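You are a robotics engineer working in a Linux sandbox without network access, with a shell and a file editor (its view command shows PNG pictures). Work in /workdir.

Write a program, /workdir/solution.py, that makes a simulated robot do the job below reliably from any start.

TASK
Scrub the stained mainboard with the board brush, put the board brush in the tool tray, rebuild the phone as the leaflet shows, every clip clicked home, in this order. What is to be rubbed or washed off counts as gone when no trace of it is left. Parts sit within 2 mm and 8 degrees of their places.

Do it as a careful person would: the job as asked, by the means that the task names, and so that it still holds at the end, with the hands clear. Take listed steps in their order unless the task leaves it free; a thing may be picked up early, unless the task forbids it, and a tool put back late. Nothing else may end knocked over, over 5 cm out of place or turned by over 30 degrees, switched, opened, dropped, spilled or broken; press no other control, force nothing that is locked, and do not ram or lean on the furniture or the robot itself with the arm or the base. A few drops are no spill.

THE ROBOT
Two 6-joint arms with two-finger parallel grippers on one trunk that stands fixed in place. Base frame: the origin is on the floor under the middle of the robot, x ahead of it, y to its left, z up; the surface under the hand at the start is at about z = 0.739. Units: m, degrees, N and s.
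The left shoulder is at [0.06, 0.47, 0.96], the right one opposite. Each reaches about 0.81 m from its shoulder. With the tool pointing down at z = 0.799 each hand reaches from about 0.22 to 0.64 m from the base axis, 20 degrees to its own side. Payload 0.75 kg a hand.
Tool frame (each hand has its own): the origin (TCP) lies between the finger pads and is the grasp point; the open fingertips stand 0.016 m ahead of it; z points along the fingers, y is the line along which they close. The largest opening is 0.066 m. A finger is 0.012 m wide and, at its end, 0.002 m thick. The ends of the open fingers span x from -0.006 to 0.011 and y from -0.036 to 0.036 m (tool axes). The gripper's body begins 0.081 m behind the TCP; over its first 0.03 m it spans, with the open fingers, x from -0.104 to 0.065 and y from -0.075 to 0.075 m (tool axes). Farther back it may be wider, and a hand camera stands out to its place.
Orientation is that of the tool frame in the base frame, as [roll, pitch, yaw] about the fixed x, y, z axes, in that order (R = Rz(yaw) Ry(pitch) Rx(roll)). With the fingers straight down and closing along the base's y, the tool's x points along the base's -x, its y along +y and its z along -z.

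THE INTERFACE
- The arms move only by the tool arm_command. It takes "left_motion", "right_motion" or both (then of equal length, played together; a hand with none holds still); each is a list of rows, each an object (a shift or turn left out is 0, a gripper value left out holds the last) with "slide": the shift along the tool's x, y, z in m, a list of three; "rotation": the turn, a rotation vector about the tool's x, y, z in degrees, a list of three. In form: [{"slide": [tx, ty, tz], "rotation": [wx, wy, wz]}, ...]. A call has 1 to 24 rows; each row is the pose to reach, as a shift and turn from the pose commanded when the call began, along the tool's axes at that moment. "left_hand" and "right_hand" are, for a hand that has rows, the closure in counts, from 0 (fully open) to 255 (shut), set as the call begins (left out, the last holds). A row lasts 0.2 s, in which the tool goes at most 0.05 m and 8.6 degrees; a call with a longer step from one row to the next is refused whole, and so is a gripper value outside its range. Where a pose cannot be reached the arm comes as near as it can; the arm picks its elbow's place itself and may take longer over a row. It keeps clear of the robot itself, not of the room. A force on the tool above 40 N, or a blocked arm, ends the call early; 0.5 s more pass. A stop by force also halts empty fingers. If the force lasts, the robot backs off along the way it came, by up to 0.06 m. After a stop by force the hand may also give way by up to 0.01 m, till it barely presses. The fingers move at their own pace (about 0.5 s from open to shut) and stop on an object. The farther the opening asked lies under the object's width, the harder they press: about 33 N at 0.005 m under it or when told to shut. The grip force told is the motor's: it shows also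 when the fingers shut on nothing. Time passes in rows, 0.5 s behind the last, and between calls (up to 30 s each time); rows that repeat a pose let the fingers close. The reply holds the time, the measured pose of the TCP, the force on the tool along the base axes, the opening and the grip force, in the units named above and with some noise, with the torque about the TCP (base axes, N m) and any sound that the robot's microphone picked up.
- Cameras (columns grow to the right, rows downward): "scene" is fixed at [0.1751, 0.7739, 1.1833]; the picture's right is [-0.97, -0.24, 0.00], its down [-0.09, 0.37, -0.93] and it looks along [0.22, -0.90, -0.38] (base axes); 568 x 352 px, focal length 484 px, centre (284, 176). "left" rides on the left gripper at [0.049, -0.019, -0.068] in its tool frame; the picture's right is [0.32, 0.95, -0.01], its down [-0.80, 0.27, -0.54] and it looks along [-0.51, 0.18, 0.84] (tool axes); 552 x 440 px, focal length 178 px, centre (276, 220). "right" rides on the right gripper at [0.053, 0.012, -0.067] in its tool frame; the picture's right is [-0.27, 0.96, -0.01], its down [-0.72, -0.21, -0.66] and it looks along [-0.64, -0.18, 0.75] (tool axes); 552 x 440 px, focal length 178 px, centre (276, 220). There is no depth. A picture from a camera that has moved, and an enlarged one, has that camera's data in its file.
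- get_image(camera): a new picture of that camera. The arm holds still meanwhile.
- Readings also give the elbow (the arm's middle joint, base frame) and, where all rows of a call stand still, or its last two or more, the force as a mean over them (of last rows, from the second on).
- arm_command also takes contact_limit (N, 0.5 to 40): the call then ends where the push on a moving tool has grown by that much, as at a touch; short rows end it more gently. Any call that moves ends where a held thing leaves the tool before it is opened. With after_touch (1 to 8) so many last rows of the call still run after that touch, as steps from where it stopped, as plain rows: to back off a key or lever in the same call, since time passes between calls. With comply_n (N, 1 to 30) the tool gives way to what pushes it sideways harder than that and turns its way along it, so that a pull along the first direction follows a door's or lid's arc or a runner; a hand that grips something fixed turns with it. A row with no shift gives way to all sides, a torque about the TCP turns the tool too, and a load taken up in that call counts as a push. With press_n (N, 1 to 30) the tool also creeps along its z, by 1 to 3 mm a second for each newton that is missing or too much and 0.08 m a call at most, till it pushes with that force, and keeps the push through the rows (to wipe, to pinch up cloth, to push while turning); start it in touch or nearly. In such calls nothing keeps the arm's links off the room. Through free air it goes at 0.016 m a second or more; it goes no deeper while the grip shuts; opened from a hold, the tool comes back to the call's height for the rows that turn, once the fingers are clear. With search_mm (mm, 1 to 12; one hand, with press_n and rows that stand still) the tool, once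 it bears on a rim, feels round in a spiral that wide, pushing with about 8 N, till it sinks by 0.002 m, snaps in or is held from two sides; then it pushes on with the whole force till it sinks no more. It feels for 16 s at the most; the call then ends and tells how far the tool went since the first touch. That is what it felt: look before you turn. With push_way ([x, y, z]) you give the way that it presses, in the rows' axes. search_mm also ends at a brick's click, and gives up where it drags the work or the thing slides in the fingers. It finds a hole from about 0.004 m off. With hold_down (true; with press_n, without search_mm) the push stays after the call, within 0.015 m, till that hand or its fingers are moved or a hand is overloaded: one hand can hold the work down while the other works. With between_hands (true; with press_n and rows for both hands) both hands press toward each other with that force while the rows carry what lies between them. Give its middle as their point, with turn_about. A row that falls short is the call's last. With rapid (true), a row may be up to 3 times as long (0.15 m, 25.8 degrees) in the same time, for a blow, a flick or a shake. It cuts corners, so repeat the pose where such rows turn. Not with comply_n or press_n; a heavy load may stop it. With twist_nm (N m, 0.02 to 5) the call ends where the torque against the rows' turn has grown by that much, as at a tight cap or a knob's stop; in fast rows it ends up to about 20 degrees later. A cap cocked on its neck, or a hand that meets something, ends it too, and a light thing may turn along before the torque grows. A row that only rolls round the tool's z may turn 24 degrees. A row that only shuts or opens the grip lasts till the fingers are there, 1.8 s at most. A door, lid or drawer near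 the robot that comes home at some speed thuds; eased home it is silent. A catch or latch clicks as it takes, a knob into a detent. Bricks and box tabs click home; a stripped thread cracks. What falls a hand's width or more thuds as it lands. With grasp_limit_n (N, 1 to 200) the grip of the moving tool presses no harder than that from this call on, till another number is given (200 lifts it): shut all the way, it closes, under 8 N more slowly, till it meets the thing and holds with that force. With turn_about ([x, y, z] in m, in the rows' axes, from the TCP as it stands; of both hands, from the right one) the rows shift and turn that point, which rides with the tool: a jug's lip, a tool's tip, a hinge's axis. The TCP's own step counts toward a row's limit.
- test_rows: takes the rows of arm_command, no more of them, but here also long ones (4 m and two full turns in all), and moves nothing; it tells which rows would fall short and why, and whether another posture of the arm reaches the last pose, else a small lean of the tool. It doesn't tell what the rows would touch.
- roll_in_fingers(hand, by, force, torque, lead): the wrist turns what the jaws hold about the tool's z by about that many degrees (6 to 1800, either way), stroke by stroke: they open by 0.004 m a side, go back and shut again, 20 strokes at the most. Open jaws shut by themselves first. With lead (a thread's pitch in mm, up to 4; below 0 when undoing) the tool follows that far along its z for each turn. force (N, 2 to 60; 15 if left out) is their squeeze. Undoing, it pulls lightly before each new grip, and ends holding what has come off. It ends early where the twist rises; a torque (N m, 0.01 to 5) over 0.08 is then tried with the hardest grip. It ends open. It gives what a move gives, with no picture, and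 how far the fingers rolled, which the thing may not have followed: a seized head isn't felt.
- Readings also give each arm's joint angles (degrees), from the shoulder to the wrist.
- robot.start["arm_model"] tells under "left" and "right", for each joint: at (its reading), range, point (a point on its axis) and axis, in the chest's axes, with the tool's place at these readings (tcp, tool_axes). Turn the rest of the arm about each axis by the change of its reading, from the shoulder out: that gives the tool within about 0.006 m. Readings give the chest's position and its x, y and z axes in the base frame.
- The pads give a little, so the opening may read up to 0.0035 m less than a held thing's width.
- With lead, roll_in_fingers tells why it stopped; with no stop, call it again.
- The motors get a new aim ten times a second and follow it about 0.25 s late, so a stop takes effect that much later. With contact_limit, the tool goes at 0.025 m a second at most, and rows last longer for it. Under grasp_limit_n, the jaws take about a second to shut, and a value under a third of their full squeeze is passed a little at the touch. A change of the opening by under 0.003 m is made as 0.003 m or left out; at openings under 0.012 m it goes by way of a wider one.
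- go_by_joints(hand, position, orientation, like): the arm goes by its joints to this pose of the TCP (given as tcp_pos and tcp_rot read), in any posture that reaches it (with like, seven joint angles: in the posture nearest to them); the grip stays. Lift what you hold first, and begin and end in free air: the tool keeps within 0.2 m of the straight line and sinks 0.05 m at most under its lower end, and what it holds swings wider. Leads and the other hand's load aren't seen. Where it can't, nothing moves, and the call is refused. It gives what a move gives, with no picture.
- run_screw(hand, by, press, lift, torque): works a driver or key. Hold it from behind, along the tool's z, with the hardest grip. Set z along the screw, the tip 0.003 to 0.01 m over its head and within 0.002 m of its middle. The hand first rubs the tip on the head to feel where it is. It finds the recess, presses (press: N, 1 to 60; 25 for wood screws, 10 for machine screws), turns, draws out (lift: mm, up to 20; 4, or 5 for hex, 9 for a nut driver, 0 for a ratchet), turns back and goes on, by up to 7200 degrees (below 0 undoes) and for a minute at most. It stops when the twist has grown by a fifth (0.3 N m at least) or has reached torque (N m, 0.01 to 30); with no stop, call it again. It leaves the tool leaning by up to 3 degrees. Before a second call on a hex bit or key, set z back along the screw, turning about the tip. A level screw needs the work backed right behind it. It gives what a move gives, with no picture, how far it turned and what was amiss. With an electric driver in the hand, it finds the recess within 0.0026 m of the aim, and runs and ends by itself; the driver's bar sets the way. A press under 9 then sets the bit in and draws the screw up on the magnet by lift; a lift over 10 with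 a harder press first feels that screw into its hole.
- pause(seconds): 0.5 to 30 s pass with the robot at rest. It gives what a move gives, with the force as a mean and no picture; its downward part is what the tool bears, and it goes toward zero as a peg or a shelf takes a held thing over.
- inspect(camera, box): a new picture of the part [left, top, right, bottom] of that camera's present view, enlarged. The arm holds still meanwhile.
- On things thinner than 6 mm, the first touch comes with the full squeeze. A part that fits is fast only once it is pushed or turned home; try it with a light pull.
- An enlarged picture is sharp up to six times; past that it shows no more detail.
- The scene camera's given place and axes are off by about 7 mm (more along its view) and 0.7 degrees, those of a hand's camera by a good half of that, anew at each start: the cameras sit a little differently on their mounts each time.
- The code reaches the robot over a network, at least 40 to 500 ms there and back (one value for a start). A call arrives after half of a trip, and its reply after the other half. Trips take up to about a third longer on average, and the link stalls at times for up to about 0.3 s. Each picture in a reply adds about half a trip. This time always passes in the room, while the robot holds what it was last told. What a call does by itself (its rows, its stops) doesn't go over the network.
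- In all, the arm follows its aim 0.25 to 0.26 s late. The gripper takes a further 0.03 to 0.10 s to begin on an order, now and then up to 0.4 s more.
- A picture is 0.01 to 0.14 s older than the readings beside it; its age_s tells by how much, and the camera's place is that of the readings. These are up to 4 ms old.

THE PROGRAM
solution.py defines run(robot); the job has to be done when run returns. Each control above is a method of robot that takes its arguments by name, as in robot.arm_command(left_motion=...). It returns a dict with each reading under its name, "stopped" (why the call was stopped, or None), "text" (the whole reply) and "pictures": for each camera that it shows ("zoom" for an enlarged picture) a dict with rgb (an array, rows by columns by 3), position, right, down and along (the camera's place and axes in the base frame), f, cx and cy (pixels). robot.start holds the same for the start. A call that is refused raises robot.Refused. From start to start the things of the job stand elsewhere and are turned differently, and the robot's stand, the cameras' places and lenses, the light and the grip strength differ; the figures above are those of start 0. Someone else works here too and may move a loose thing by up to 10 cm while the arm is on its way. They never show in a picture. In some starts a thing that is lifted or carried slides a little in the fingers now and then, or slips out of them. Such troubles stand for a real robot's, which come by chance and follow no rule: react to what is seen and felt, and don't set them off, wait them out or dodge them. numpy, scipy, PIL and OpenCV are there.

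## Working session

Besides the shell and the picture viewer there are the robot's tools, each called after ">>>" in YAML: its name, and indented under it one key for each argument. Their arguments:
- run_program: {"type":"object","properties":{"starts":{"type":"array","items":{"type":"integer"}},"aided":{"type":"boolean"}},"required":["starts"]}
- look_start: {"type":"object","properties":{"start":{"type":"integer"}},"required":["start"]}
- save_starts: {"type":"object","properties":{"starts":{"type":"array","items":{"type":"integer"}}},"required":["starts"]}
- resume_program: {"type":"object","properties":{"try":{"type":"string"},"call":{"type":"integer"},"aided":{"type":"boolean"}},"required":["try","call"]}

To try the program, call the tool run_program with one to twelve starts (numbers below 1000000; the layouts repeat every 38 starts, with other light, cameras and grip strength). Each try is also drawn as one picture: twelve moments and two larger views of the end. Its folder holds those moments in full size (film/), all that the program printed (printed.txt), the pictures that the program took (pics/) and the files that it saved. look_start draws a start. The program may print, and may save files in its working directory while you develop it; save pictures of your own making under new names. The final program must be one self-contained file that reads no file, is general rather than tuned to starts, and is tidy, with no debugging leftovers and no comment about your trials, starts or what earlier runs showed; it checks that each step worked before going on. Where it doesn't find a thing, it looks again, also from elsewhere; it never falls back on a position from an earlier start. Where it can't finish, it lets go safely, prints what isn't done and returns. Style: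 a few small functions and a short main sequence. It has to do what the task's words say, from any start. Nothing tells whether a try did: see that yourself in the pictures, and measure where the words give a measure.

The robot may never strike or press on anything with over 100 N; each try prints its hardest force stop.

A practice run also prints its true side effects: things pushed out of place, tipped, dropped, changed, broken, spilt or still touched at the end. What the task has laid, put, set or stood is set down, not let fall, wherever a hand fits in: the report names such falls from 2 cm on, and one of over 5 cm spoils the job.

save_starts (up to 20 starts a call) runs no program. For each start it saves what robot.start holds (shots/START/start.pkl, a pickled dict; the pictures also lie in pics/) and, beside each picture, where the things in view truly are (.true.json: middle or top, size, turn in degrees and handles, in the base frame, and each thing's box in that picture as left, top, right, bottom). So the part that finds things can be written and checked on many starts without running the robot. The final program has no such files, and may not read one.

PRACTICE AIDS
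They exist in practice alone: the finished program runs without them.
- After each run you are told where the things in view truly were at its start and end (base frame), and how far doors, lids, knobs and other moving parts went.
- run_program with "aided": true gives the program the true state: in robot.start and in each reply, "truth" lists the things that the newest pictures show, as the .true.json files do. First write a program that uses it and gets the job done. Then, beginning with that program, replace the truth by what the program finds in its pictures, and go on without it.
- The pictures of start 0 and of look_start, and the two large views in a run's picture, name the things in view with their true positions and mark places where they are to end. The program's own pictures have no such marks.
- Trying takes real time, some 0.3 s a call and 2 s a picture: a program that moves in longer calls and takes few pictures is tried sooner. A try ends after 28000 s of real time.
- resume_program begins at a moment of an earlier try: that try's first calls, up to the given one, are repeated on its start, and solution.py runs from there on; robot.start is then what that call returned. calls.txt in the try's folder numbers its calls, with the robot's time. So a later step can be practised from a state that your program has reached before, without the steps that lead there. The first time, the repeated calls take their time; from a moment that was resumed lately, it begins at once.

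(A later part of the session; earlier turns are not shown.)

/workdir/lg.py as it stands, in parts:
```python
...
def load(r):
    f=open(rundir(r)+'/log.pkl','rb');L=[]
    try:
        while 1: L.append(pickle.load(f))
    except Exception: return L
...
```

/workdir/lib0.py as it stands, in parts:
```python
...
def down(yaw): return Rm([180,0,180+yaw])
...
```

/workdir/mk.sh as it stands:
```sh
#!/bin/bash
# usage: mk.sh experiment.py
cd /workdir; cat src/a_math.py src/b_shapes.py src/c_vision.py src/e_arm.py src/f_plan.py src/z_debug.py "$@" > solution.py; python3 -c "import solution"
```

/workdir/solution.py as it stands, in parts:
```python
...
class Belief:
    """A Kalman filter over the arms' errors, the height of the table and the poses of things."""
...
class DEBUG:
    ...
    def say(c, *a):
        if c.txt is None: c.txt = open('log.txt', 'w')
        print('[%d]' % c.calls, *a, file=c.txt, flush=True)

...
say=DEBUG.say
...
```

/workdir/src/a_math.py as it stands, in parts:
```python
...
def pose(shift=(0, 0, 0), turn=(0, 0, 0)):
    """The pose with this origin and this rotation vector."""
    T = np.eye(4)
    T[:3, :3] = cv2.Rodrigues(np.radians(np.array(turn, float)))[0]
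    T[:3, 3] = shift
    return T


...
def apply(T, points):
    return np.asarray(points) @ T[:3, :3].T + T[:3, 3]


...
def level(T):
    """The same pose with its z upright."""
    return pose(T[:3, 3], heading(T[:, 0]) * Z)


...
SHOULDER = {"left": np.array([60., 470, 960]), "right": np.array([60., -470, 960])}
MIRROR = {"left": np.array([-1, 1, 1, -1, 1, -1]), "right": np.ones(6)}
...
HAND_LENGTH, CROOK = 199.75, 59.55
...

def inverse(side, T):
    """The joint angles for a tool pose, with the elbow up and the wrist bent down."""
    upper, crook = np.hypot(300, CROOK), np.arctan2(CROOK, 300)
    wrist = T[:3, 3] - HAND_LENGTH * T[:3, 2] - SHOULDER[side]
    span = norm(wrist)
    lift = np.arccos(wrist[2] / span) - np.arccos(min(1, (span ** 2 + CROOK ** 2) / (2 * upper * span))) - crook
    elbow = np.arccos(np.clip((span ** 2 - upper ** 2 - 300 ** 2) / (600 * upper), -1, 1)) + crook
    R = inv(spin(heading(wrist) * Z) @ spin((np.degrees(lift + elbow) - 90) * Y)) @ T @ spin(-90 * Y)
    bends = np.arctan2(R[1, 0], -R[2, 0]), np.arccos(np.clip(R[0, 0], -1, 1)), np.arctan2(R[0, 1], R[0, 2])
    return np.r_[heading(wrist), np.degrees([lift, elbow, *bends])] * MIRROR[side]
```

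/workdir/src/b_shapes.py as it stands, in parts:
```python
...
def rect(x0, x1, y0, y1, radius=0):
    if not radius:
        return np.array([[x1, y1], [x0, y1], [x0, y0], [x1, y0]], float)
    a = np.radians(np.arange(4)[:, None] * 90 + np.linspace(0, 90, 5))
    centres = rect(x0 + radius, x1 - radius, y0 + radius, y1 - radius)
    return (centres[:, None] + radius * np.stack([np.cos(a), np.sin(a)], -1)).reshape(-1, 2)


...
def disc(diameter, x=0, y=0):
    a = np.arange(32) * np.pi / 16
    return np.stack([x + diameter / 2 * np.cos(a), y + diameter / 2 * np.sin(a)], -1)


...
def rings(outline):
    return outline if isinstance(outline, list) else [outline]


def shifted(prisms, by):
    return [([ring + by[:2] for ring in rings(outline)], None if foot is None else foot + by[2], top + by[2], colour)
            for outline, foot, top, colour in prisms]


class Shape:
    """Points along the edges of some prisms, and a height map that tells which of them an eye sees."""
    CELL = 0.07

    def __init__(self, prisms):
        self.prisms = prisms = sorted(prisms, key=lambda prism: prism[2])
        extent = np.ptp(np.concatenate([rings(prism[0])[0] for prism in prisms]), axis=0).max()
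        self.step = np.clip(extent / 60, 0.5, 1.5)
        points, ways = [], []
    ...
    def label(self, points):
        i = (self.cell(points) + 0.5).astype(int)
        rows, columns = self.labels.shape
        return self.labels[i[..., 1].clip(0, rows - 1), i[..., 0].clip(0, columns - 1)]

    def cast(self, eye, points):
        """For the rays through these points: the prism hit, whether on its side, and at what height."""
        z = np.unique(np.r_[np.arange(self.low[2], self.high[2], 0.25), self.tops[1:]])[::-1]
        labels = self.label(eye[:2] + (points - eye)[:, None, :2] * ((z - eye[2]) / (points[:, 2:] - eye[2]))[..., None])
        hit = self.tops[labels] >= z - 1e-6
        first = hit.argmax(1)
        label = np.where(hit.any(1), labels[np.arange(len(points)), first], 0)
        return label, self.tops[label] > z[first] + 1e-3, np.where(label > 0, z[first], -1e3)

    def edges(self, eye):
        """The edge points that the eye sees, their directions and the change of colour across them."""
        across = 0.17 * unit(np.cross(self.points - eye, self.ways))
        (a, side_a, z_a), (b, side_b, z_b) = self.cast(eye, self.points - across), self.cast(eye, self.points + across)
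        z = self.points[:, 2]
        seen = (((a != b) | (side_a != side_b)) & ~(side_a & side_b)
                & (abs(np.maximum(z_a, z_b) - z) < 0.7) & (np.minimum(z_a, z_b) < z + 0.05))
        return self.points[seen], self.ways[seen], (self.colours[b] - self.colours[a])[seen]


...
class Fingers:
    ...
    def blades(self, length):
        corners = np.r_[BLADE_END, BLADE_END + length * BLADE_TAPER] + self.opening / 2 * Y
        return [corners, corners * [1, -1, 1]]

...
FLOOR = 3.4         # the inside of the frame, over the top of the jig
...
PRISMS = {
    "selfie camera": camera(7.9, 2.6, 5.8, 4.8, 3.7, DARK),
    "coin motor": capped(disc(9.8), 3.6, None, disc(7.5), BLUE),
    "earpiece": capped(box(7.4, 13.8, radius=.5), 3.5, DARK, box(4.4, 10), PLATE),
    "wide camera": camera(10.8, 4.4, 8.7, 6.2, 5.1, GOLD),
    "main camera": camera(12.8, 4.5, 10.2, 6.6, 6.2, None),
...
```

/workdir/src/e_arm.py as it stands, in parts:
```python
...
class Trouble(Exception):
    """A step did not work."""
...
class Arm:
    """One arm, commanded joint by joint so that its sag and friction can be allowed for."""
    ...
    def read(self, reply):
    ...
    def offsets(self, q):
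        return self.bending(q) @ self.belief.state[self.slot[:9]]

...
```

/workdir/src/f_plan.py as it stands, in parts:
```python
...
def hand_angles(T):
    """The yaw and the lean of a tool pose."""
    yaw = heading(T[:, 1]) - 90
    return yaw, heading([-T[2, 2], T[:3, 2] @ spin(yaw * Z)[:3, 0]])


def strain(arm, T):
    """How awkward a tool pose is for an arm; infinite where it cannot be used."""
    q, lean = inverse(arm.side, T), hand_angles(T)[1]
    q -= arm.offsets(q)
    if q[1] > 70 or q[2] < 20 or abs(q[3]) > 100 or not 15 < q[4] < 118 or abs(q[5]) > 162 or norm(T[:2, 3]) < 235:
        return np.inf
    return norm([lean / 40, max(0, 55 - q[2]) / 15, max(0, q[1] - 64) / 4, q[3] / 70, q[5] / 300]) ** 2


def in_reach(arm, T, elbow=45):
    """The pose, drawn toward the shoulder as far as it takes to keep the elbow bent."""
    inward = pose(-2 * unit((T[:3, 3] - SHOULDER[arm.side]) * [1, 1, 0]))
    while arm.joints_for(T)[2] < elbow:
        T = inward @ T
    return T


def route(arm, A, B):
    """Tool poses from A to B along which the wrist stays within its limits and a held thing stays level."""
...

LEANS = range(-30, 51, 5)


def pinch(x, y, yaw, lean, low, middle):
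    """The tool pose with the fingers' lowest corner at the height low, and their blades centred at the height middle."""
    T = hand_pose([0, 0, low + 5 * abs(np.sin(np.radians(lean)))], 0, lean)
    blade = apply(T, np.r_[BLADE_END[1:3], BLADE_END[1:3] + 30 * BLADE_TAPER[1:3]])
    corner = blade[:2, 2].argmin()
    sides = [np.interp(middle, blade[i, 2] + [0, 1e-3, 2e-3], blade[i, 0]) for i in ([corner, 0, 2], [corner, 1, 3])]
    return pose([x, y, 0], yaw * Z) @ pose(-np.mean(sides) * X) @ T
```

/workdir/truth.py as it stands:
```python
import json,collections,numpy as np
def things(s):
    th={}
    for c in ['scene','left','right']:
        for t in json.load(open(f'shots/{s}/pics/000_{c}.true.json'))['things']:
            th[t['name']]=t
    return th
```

View /workdir/v/a.png

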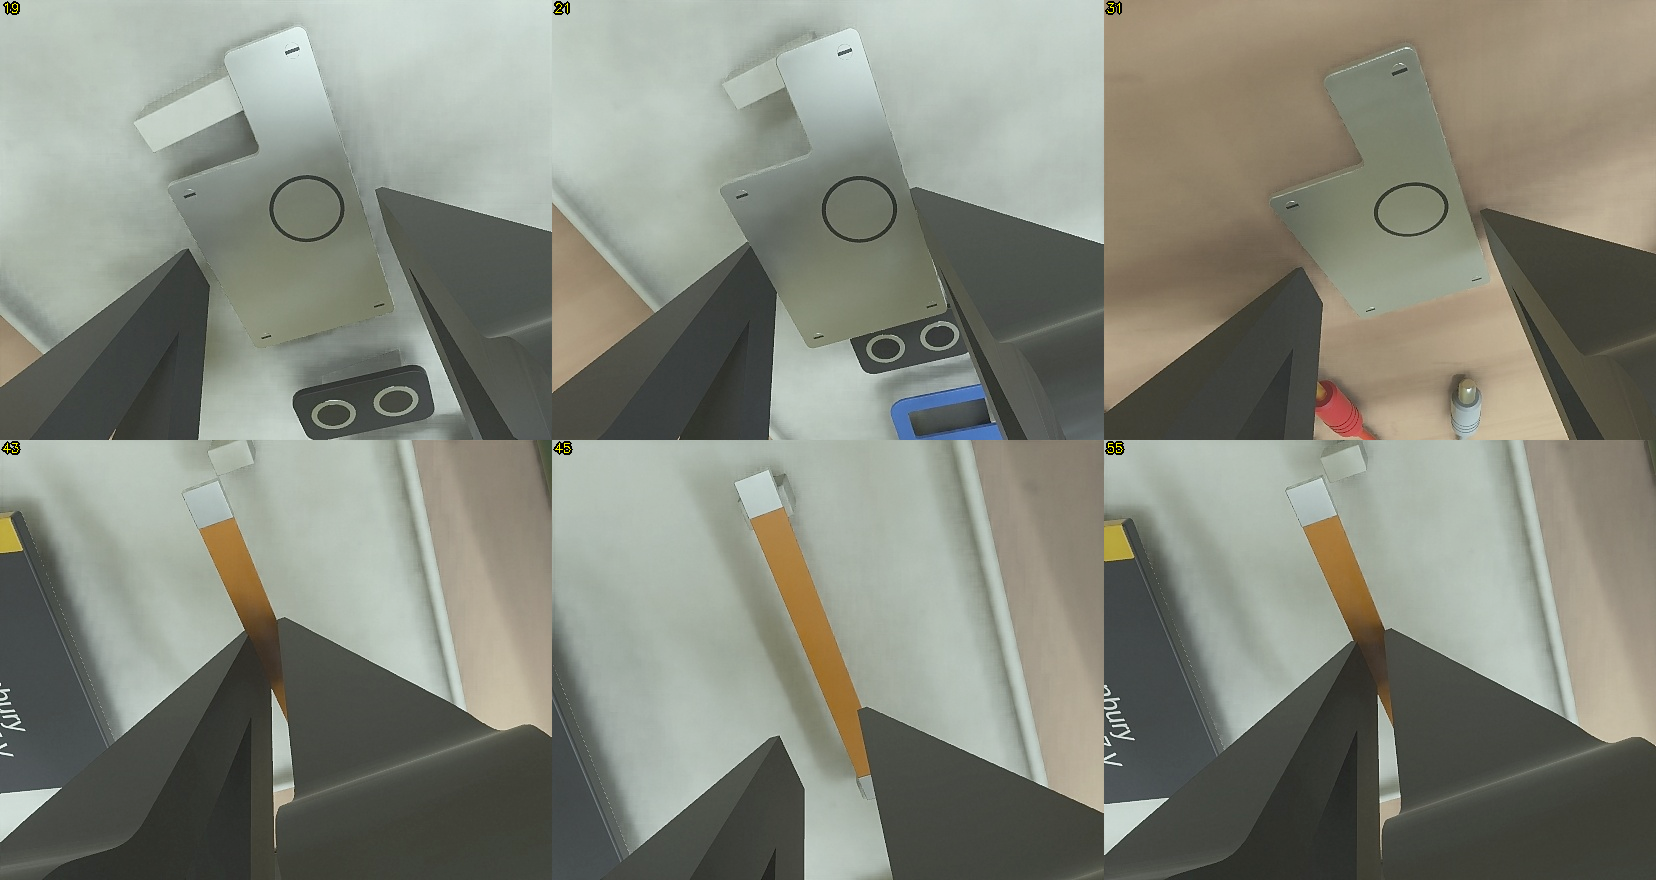

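```bash
cd /workdir && python3 - <<'E'
s=open('src/a_math.py').read()
i=s.index('def inverse(')
s=s[:i]+'''def inverse(side, T):
    """The joint angles for a tool pose, or for many, with the elbow up and the wrist bent down."""
    upper, crook = np.hypot(300, CROOK), np.arctan2(CROOK, 300)
    x, y, z = np.moveaxis(T[..., :3, 3] - HAND_LENGTH * T[..., :3, 2] - SHOULDER[side], -1, 0)
    span, waist = np.sqrt(x * x + y * y + z * z), np.arctan2(y, x)
    lift = np.arccos(z / span) - np.arccos(np.minimum(1, (span ** 2 + CROOK ** 2) / (2 * upper * span))) - crook
    elbow = np.arccos(np.clip((span ** 2 - upper ** 2 - 300 ** 2) / (600 * upper), -1, 1)) + crook
    x, y, z = np.moveaxis(T[..., :3, :3], (-2, -1), (0, 1))
    x, y = x * np.cos(waist) + y * np.sin(waist), y * np.cos(waist) - x * np.sin(waist)
    x, z = x * np.sin(lift + elbow) + z * np.cos(lift + elbow), z * np.sin(lift + elbow) - x * np.cos(lift + elbow)
    bends = np.arctan2(y[2], -z[2]), np.arccos(np.clip(x[2], -1, 1)), np.arctan2(x[1], -x[0])
    return np.degrees(np.stack([waist, lift, elbow, *bends], -1)) * MIRROR[side]
'''
open('src/a_math.py','w').write(s)
s=open('src/b_shapes.py').read()
i=s.index('def shifted(');j=s.index('class Shape')
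s=s[:i]+'''def moved(prisms, T):
    return [([ring @ T[:2, :2].T + T[:2, 3] for ring in rings(outline)], None if foot is None else foot + T[2, 3],
             top + T[2, 3], colour) for outline, foot, top, colour in prisms]


'''+s[j:]
s=s.replace('''    def cast(self''','''    def clearance(self, points, margin):
        """How far the lowest of these points is above the shape, were they this far off to any side."""
        around = points[:, None, :2] + margin * disc(2)[::4]
        return (points[:, 2] - self.tops[self.label(around)].max(1)).min()

    def corners(self, least=5):
        low, high = np.minimum(self.low, -least), np.maximum(self.high, least)
        return np.c_[rect(low[0], high[0], low[1], high[1]), np.zeros(4)]

    def cast(self''')
s=s.replace('''    def edges(self, eye):
        points, ways = [], []''','''    def outline(self):
        """Points all round the ends of the blades."""
        rims = np.array([blade[4:] for length in range(0, 12) for blade in self.blades(length)])
        return np.linspace(rims, np.roll(rims, 1, 1), 6).reshape(-1, 3)

    def edges(self, eye):
        points, ways = [], []''')
open('src/b_shapes.py','w').write(s)
E
cat > src/d_parts.py <<'E'


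class Part(Thing):
    """A part of the phone.

    seat: its place in the frame; fold: in how many turns it fits there; grips: middle, direction and width of the
    places to pinch it; depth: how far under its foot the fingers reach; buttons: where it is pressed home.
    """

    def __init__(self, name, seat, fold, grips, depth, buttons=((0, 0),)):
        super().__init__(name, Shape(PRISMS[name]))
        self.seats = [pose(seat, 360 * k / fold * Z) for k in range(fold)]
        self.grips, self.depth, self.buttons = grips, depth, buttons


def across(length, width):
    return [(0, 0, 0, width), (0, 0, 90, length)]


def around(diameter):
    return [(0, 0, yaw, diameter) for yaw in range(0, 180, 15)]


def phone_parts():
    """The parts in the order of the leaflet."""
    return [
        Part("selfie camera", (-67, 6.5, FLOOR), 4, across(7.9, 7.9), 0),
        Part("coin motor", (-67, -24, FLOOR), 24, around(9.8), 0.5),
        Part("earpiece", (-67, -8, FLOOR), 2, across(7.4, 13.8), 0),
        Part("wide camera", (-48, 22, FLOOR), 4, across(10.8, 10.8), 0),
        Part("main camera", (-63.5, 22, FLOOR), 4, across(12.8, 12.8), 0),
        Part("stained mainboard", (-29.7, 0, FLOOR), 1, [(-12.75, -7, 90, 32.8)], 1.5, [(-14, -5)]),
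        Part("loudspeaker", (62.75, 18.5, FLOOR), 2, across(19.9, 26.4), 0),
        Part("charging board", (62.75, -14.5, FLOOR), 1, across(19.8, 34.7), 1.5),
        Part("flat battery", (13.25, 4.25, FLOOR), 1, [(x, 0, 0, 54.8) for x in (0, -14, 14)], 0),
        Part("link ribbon", (26.2, -28.4, FLOOR + 2.6), 2, [(0, 0, 0, 6)], 1.5, [(-30, 0), (30, 0), (0, 0)]),
        Part("board shield", (-42, 0, FLOOR + 2.9), 1, [(0, -6, 90, 32.2)], 2.2, [(-2, -6)]),
        Part("fingerprint sensor", (-35.7, 0, FLOOR + 4.1), 24, around(11.8), 1.8),
        Part("back cover", (0, 0, 8.8), 1, [(-53, -9.9, 0, 49.3)], 1.8,
             [(0, 0), (60, 0), (-60, 0), (0, 28), (0, -28)]),
        Part("camera bezel", (-55.6, 21.8, 10.4), 2, across(33.9, 19), 1.5)]
E
python3 - <<'E'
s=open('/workdir/src/f_plan.py').read()
i=s.index('def strain(');j=s.index('def in_reach')
s=s[:i]+'''def strain(arm, T):
    """How awkward tool poses are for an arm; infinite where it cannot take them."""
    q = inverse(arm.side, T) - arm.offsets(np.array([0, 62, 45, 0, 45, 0]))
    _, lift, elbow, twist, bend, roll = np.moveaxis(abs(q), -1, 0)
    lean = np.degrees(np.arccos(np.clip(-T[..., 2, 2], -1, 1)))
    terms = [lean / 40, (55 - elbow) / 15, (lift - 64) / 4, twist / 70, (28 - bend) / 15, roll / 300]
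    possible = ((lift < 70) & (elbow > 20) & (twist < 100) & (bend > 15) & (bend < 118) & (roll < 160)
                & (norm((T[..., :2, 3] - 120 * T[..., :2, 2]), axis=-1) > 235))
    return np.where(possible, np.square(np.maximum(terms, 0)).sum(0), np.inf)


'''+s[j:]
s=s.replace('''LEANS = range(-30, 51, 5)


''','')
s+='''

def grasps(thing, depth):
    """All ways to pinch a thing: tool poses in its axes, widths, and what speaks against each."""
    middle = min(thing.shape.prisms[0][2] - 0.5, 2.2)
    options = [(pinch(x, y, yaw + flip, lean, -depth, middle), width, (norm(np.subtract((x, y), thing.grips[0][:2])) / 25) ** 2)
               for x, y, yaw, width in thing.grips for flip in (0, 180) for lean in range(-30, 51, 5)]
    return [np.array(column) for column in zip(*options)]


def plan(arms, thing, goals, stops):
    """The first leg of the easiest way to one of the goals, if need be by way of stops: arm, grasp, width and end."""
    G, widths, awkward = grasps(thing, thing.depth)
    places = np.array([level(thing.pose), *goals, *stops])
    cost = np.array([strain(arm, places[:, None] @ G) + awkward for arm in arms])
    rest = np.where(np.isin(np.arange(len(places)), 1 + np.arange(len(goals))), 0, np.inf)
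    for _ in range(2):
        onward = (cost + rest[:, None]).min(1, keepdims=True)
        rest[1 + len(goals):] = 1.5 + (cost + onward).min((0, 2))[1 + len(goals):]
    total = cost[:, :1] + cost + rest[:, None]
    for a, place, g in zip(*np.unravel_index(np.argsort(total, None)[:200], total.shape)):
        if np.isfinite(total[a, place, g]) and route(arms[a], *(pose(30 * Z) @ places[[0, place]] @ G[g])):
            DEBUG.say("plan", thing.name, arms[a].side, "stop" * (place > len(goals)), np.round(hand_angles(G[g])), widths[g],
                      np.array([cost[a, 0, g], cost[a, place, g], rest[place]]))
            return arms[a], G[g], widths[g], place - 1
    raise Trouble(f"no arm can carry the {thing.name} to its place")
'''
s=s.replace('"stop" * (place > len(goals))','"stop" * int(place > len(goals))')
open('/workdir/src/f_plan.py','w').write(s)
E
sed -i 's#src/e_arm.py#src/d_parts.py src/e_arm.py#' mk.sh; ./mk.sh
cat > f2.py <<'E'
from solution import *
from truth import things
import pickle,time
def tp(t): return pose(np.r_[t['centre'][:2],t['foot_top_z'][0]]*1000,t['yaw']*Z)
class Rb: pass
out=[];DEBUG.say=lambda *a: out.append(a)
parts=phone_parts();print('  ',*[p.name[:8].ljust(8) for p in parts])
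for k in range(38):
    th=things(k)
    if 'phone frame' not in th: continue
    r=Rb();r.start=pickle.load(open(f'shots/{k}/start.pkl','rb'));B=Belief(740);arms=[Arm(r,B,s) for s in ('left','right')]
    F=tp(th['phone frame']);b=tp(th['board brush']);o=[]
    stops=[pose(apply(b,[x,0,0]),y*Z) for x in (-60,0,60) for y in range(0,360,15)]
    for p in parts:
        if p.name not in th: o.append(' '*8);continue
        p.pose=tp(th[p.name])
        try: plan(arms,p,[F@s for s in p.seats],stops);a=out[-1];o.append(('%s%s%.1f'%(a[2][0],'*' if a[3] else ' ',a[6].sum())).ljust(8))
        except Trouble: o.append('XXXXXXX ')
    print('%2d'%k,*o)
E
time python3 f2.py
```

```text
   selfie c coin mot earpiece wide cam main cam stained  loudspea charging flat bat link rib board sh fingerpr back cov camera b
 0                   l 2.6    l 0.8    l 0.5    l*1.6    l*1.8    l*1.7    r 0.5    r 0.1    r 0.2    l 0.9    r 0.1    r 0.2   
 1                                     l 1.1    l*2.4    l*1.7    l*1.5    r 0.8    r 0.2    r 0.8    l 0.9    r 1.6    r 1.9   
 2                                     l*1.5    l*1.6    r 0.5    r 1.2    r 0.1    r 0.1    r*1.7    r 0.0    r 0.1    r 0.0   
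 3                            r 1.3    l*3.1    l*3.6    l*1.5    l 1.5    r 0.4    r 0.4    r*3.5    l 2.0    r*3.5    r 1.8   
 4                            l 1.7    l 1.7    l 1.8    l*2.4    l*2.4    r*6.4    r 1.2    r*3.8    l 1.2    XXXXXXX  r*4.1   
 5                            r 0.9    l 1.1    l*1.9    l*2.3    l*2.0    r*5.1    r 2.4    r 0.4    l 1.6    r*2.7    r 1.0   
 6                            l 0.1    l 0.0    l 0.1    l 1.7    l 1.7    r*2.6    r 1.5    r*2.1    l 0.0    XXXXXXX  r*2.0   
 7                            l*1.9    r 3.8    l*1.8    l*1.5    l*1.6    r 0.2    r 0.1    r 0.2    r 1.4    r 0.4    r 0.6   
 8 l 0.2    l 0.0                               l 0.5    l*1.9    l*1.7    r 1.3    r 0.5    r*2.0    l 0.3    r*1.9    r*2.1   
 9                   l 0.4    l 0.9    l 0.7    l*2.1    l*1.7    l*1.5    r 0.7    r 0.1    r 0.5    l 0.6    r*3.0    r 1.3   
10                            l 1.5    l 1.0    l*2.4    l*1.7    l*1.7    r 0.7    r 0.1    r 1.4             r 1.6    r 1.9   
11                   l 0.4    l 1.1    l 0.7    l 1.4    l*2.1    l*2.2    r 1.3    r 0.4    r 1.9    l 0.5    r 2.9    r*2.9   
12                            XXXXXXX  l 5.7    l*5.4    l*2.8    l*2.6    XXXXXXX  r 2.0    r*6.1             r*8.9    r*8.4   
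13          l 1.5    l 2.2             l*1.8    l*3.4    l*1.5    l*1.6    r 0.2    r 0.1    r 2.2    r 1.3    r 0.5    r 0.4   
14                            r 1.6    l 2.5    l*2.4    l*1.9    l*1.7    r 3.1    r 0.5    r 0.8             r*6.5    r 2.4   
16                            l 1.9             l 1.6    l*2.6    l*2.3    r*5.1    r 1.2    r*3.0             r*5.8    r*3.4   
17 l 0.5                      l 1.0    l 0.8    l 0.7    l*2.5    l*2.1    r 2.1    r 1.1    r*2.1    l 0.5    XXXXXXX  r*2.5   
18                            r 1.5             l 2.5    r 0.9    l*1.6    XXXXXXX  r 0.1    r*4.1    r 0.8    XXXXXXX  r*5.1   
19                            l 0.2             l*2.6    l 2.4    l 2.5    r*2.8    r*3.2    r*3.0    l 0.2    XXXXXXX  r*1.7   
21                            r 3.2    l 3.2    l 4.0    l*1.7    l*1.6    r*2.3    r 0.3    r*4.6    r 1.8    XXXXXXX  r 3.6   
22                                              l*1.6    l*1.6    l*1.6    r 0.1    r 0.1    r 0.3    r 1.4    r 0.1    r 0.1   
24 l 0.8    l 0.3             r 0.8    l 1.2    l*1.9    l*1.5    l*1.5    r 0.1    r 0.1    r 0.2    r 0.8    r 0.4    r 0.8   
25 l 0.3    l 0.0                      l 0.4    l 0.3    l*2.3    l*2.0    r*4.2    r 0.9    r*2.1    l 0.3    XXXXXXX  r*2.3   
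26                                     l*1.6    l*1.6    l*1.5    l*1.5    r 0.1    r 0.1    r 0.2    r 0.3    r 0.1    r 0.0   
27                            r 0.6    l 1.7    l*1.9    l*1.5    l*1.6    r 0.1    r 0.0    r 0.5    l 1.0    r 0.4    r 0.8   
28                            l 1.8    l 1.6    l 1.9    l*1.6    l*1.6    r 0.6    r 0.2    r*2.8    l 1.2    r*3.3    r 2.5   
29                            l*3.7    l*4.2    XXXXXXX  l*1.5    l*2.0    r 0.6    r 0.5    XXXXXXX  l*2.9    XXXXXXX  r 2.4   
31                                     l 0.7    l 0.5    l*5.4    l*3.6    r 7.4    r 3.5    r*2.8    l 0.4    XXXXXXX  r*3.1   
32                                     l 0.8    l 0.3    l 0.6    l 0.4    r*3.2    r 1.1    r*2.2    l 0.2    r 4.0    r*2.4   
33                            l 0.7    l 0.5    l 0.7    l*4.3    l*3.0    r*4.9    r*3.9    r*3.3    l 0.3    XXXXXXX  r*2.8   
34                                              l*1.6    l*1.5    l*1.7    r 0.2    r 0.0    r 0.2             r 0.2    r 0.3   
35                   r 5.1    r 0.5             l*1.6    r 1.2    l*1.8    r 0.1    r 0.1    r 0.2    r 0.3    r 0.1    r 0.0   
36                            l 0.1             l 0.0    l 0.8    l 0.3    r*2.2    r 1.1    r*1.9    l 0.0    r*2.4    r*1.9   
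37                            l*1.6             l*2.1    l*1.5    l*1.6    r 0.0    r 0.0    r 0.7    r 1.5    r 0.3    r 0.3   
real	0m7.469s
user	0m7.298s
sys	0m0.183s
```

```bash
cd /workdir && ls
```

```text
a3.py
a4.py
a5.py
b1.py
b10.py
b2.py
b3.py
b4.py
b5.py
b6.py
b7.py
b8.py
b9.py
d36.py
f1.py
f2.py
geo.py
kin.py
lg.py
lib0.py
lib1.py
lt.sh
m1.py
m2.py
mk.sh
mont.py
off.py
parts0.py
pg.py
pics
runs
shots
solution.py
src
start0
t1.py
t2.py
truth.py
v
x1.py
x2.py
x3.py
x4.py
x5.py
x_common.py
x_hand.py
```

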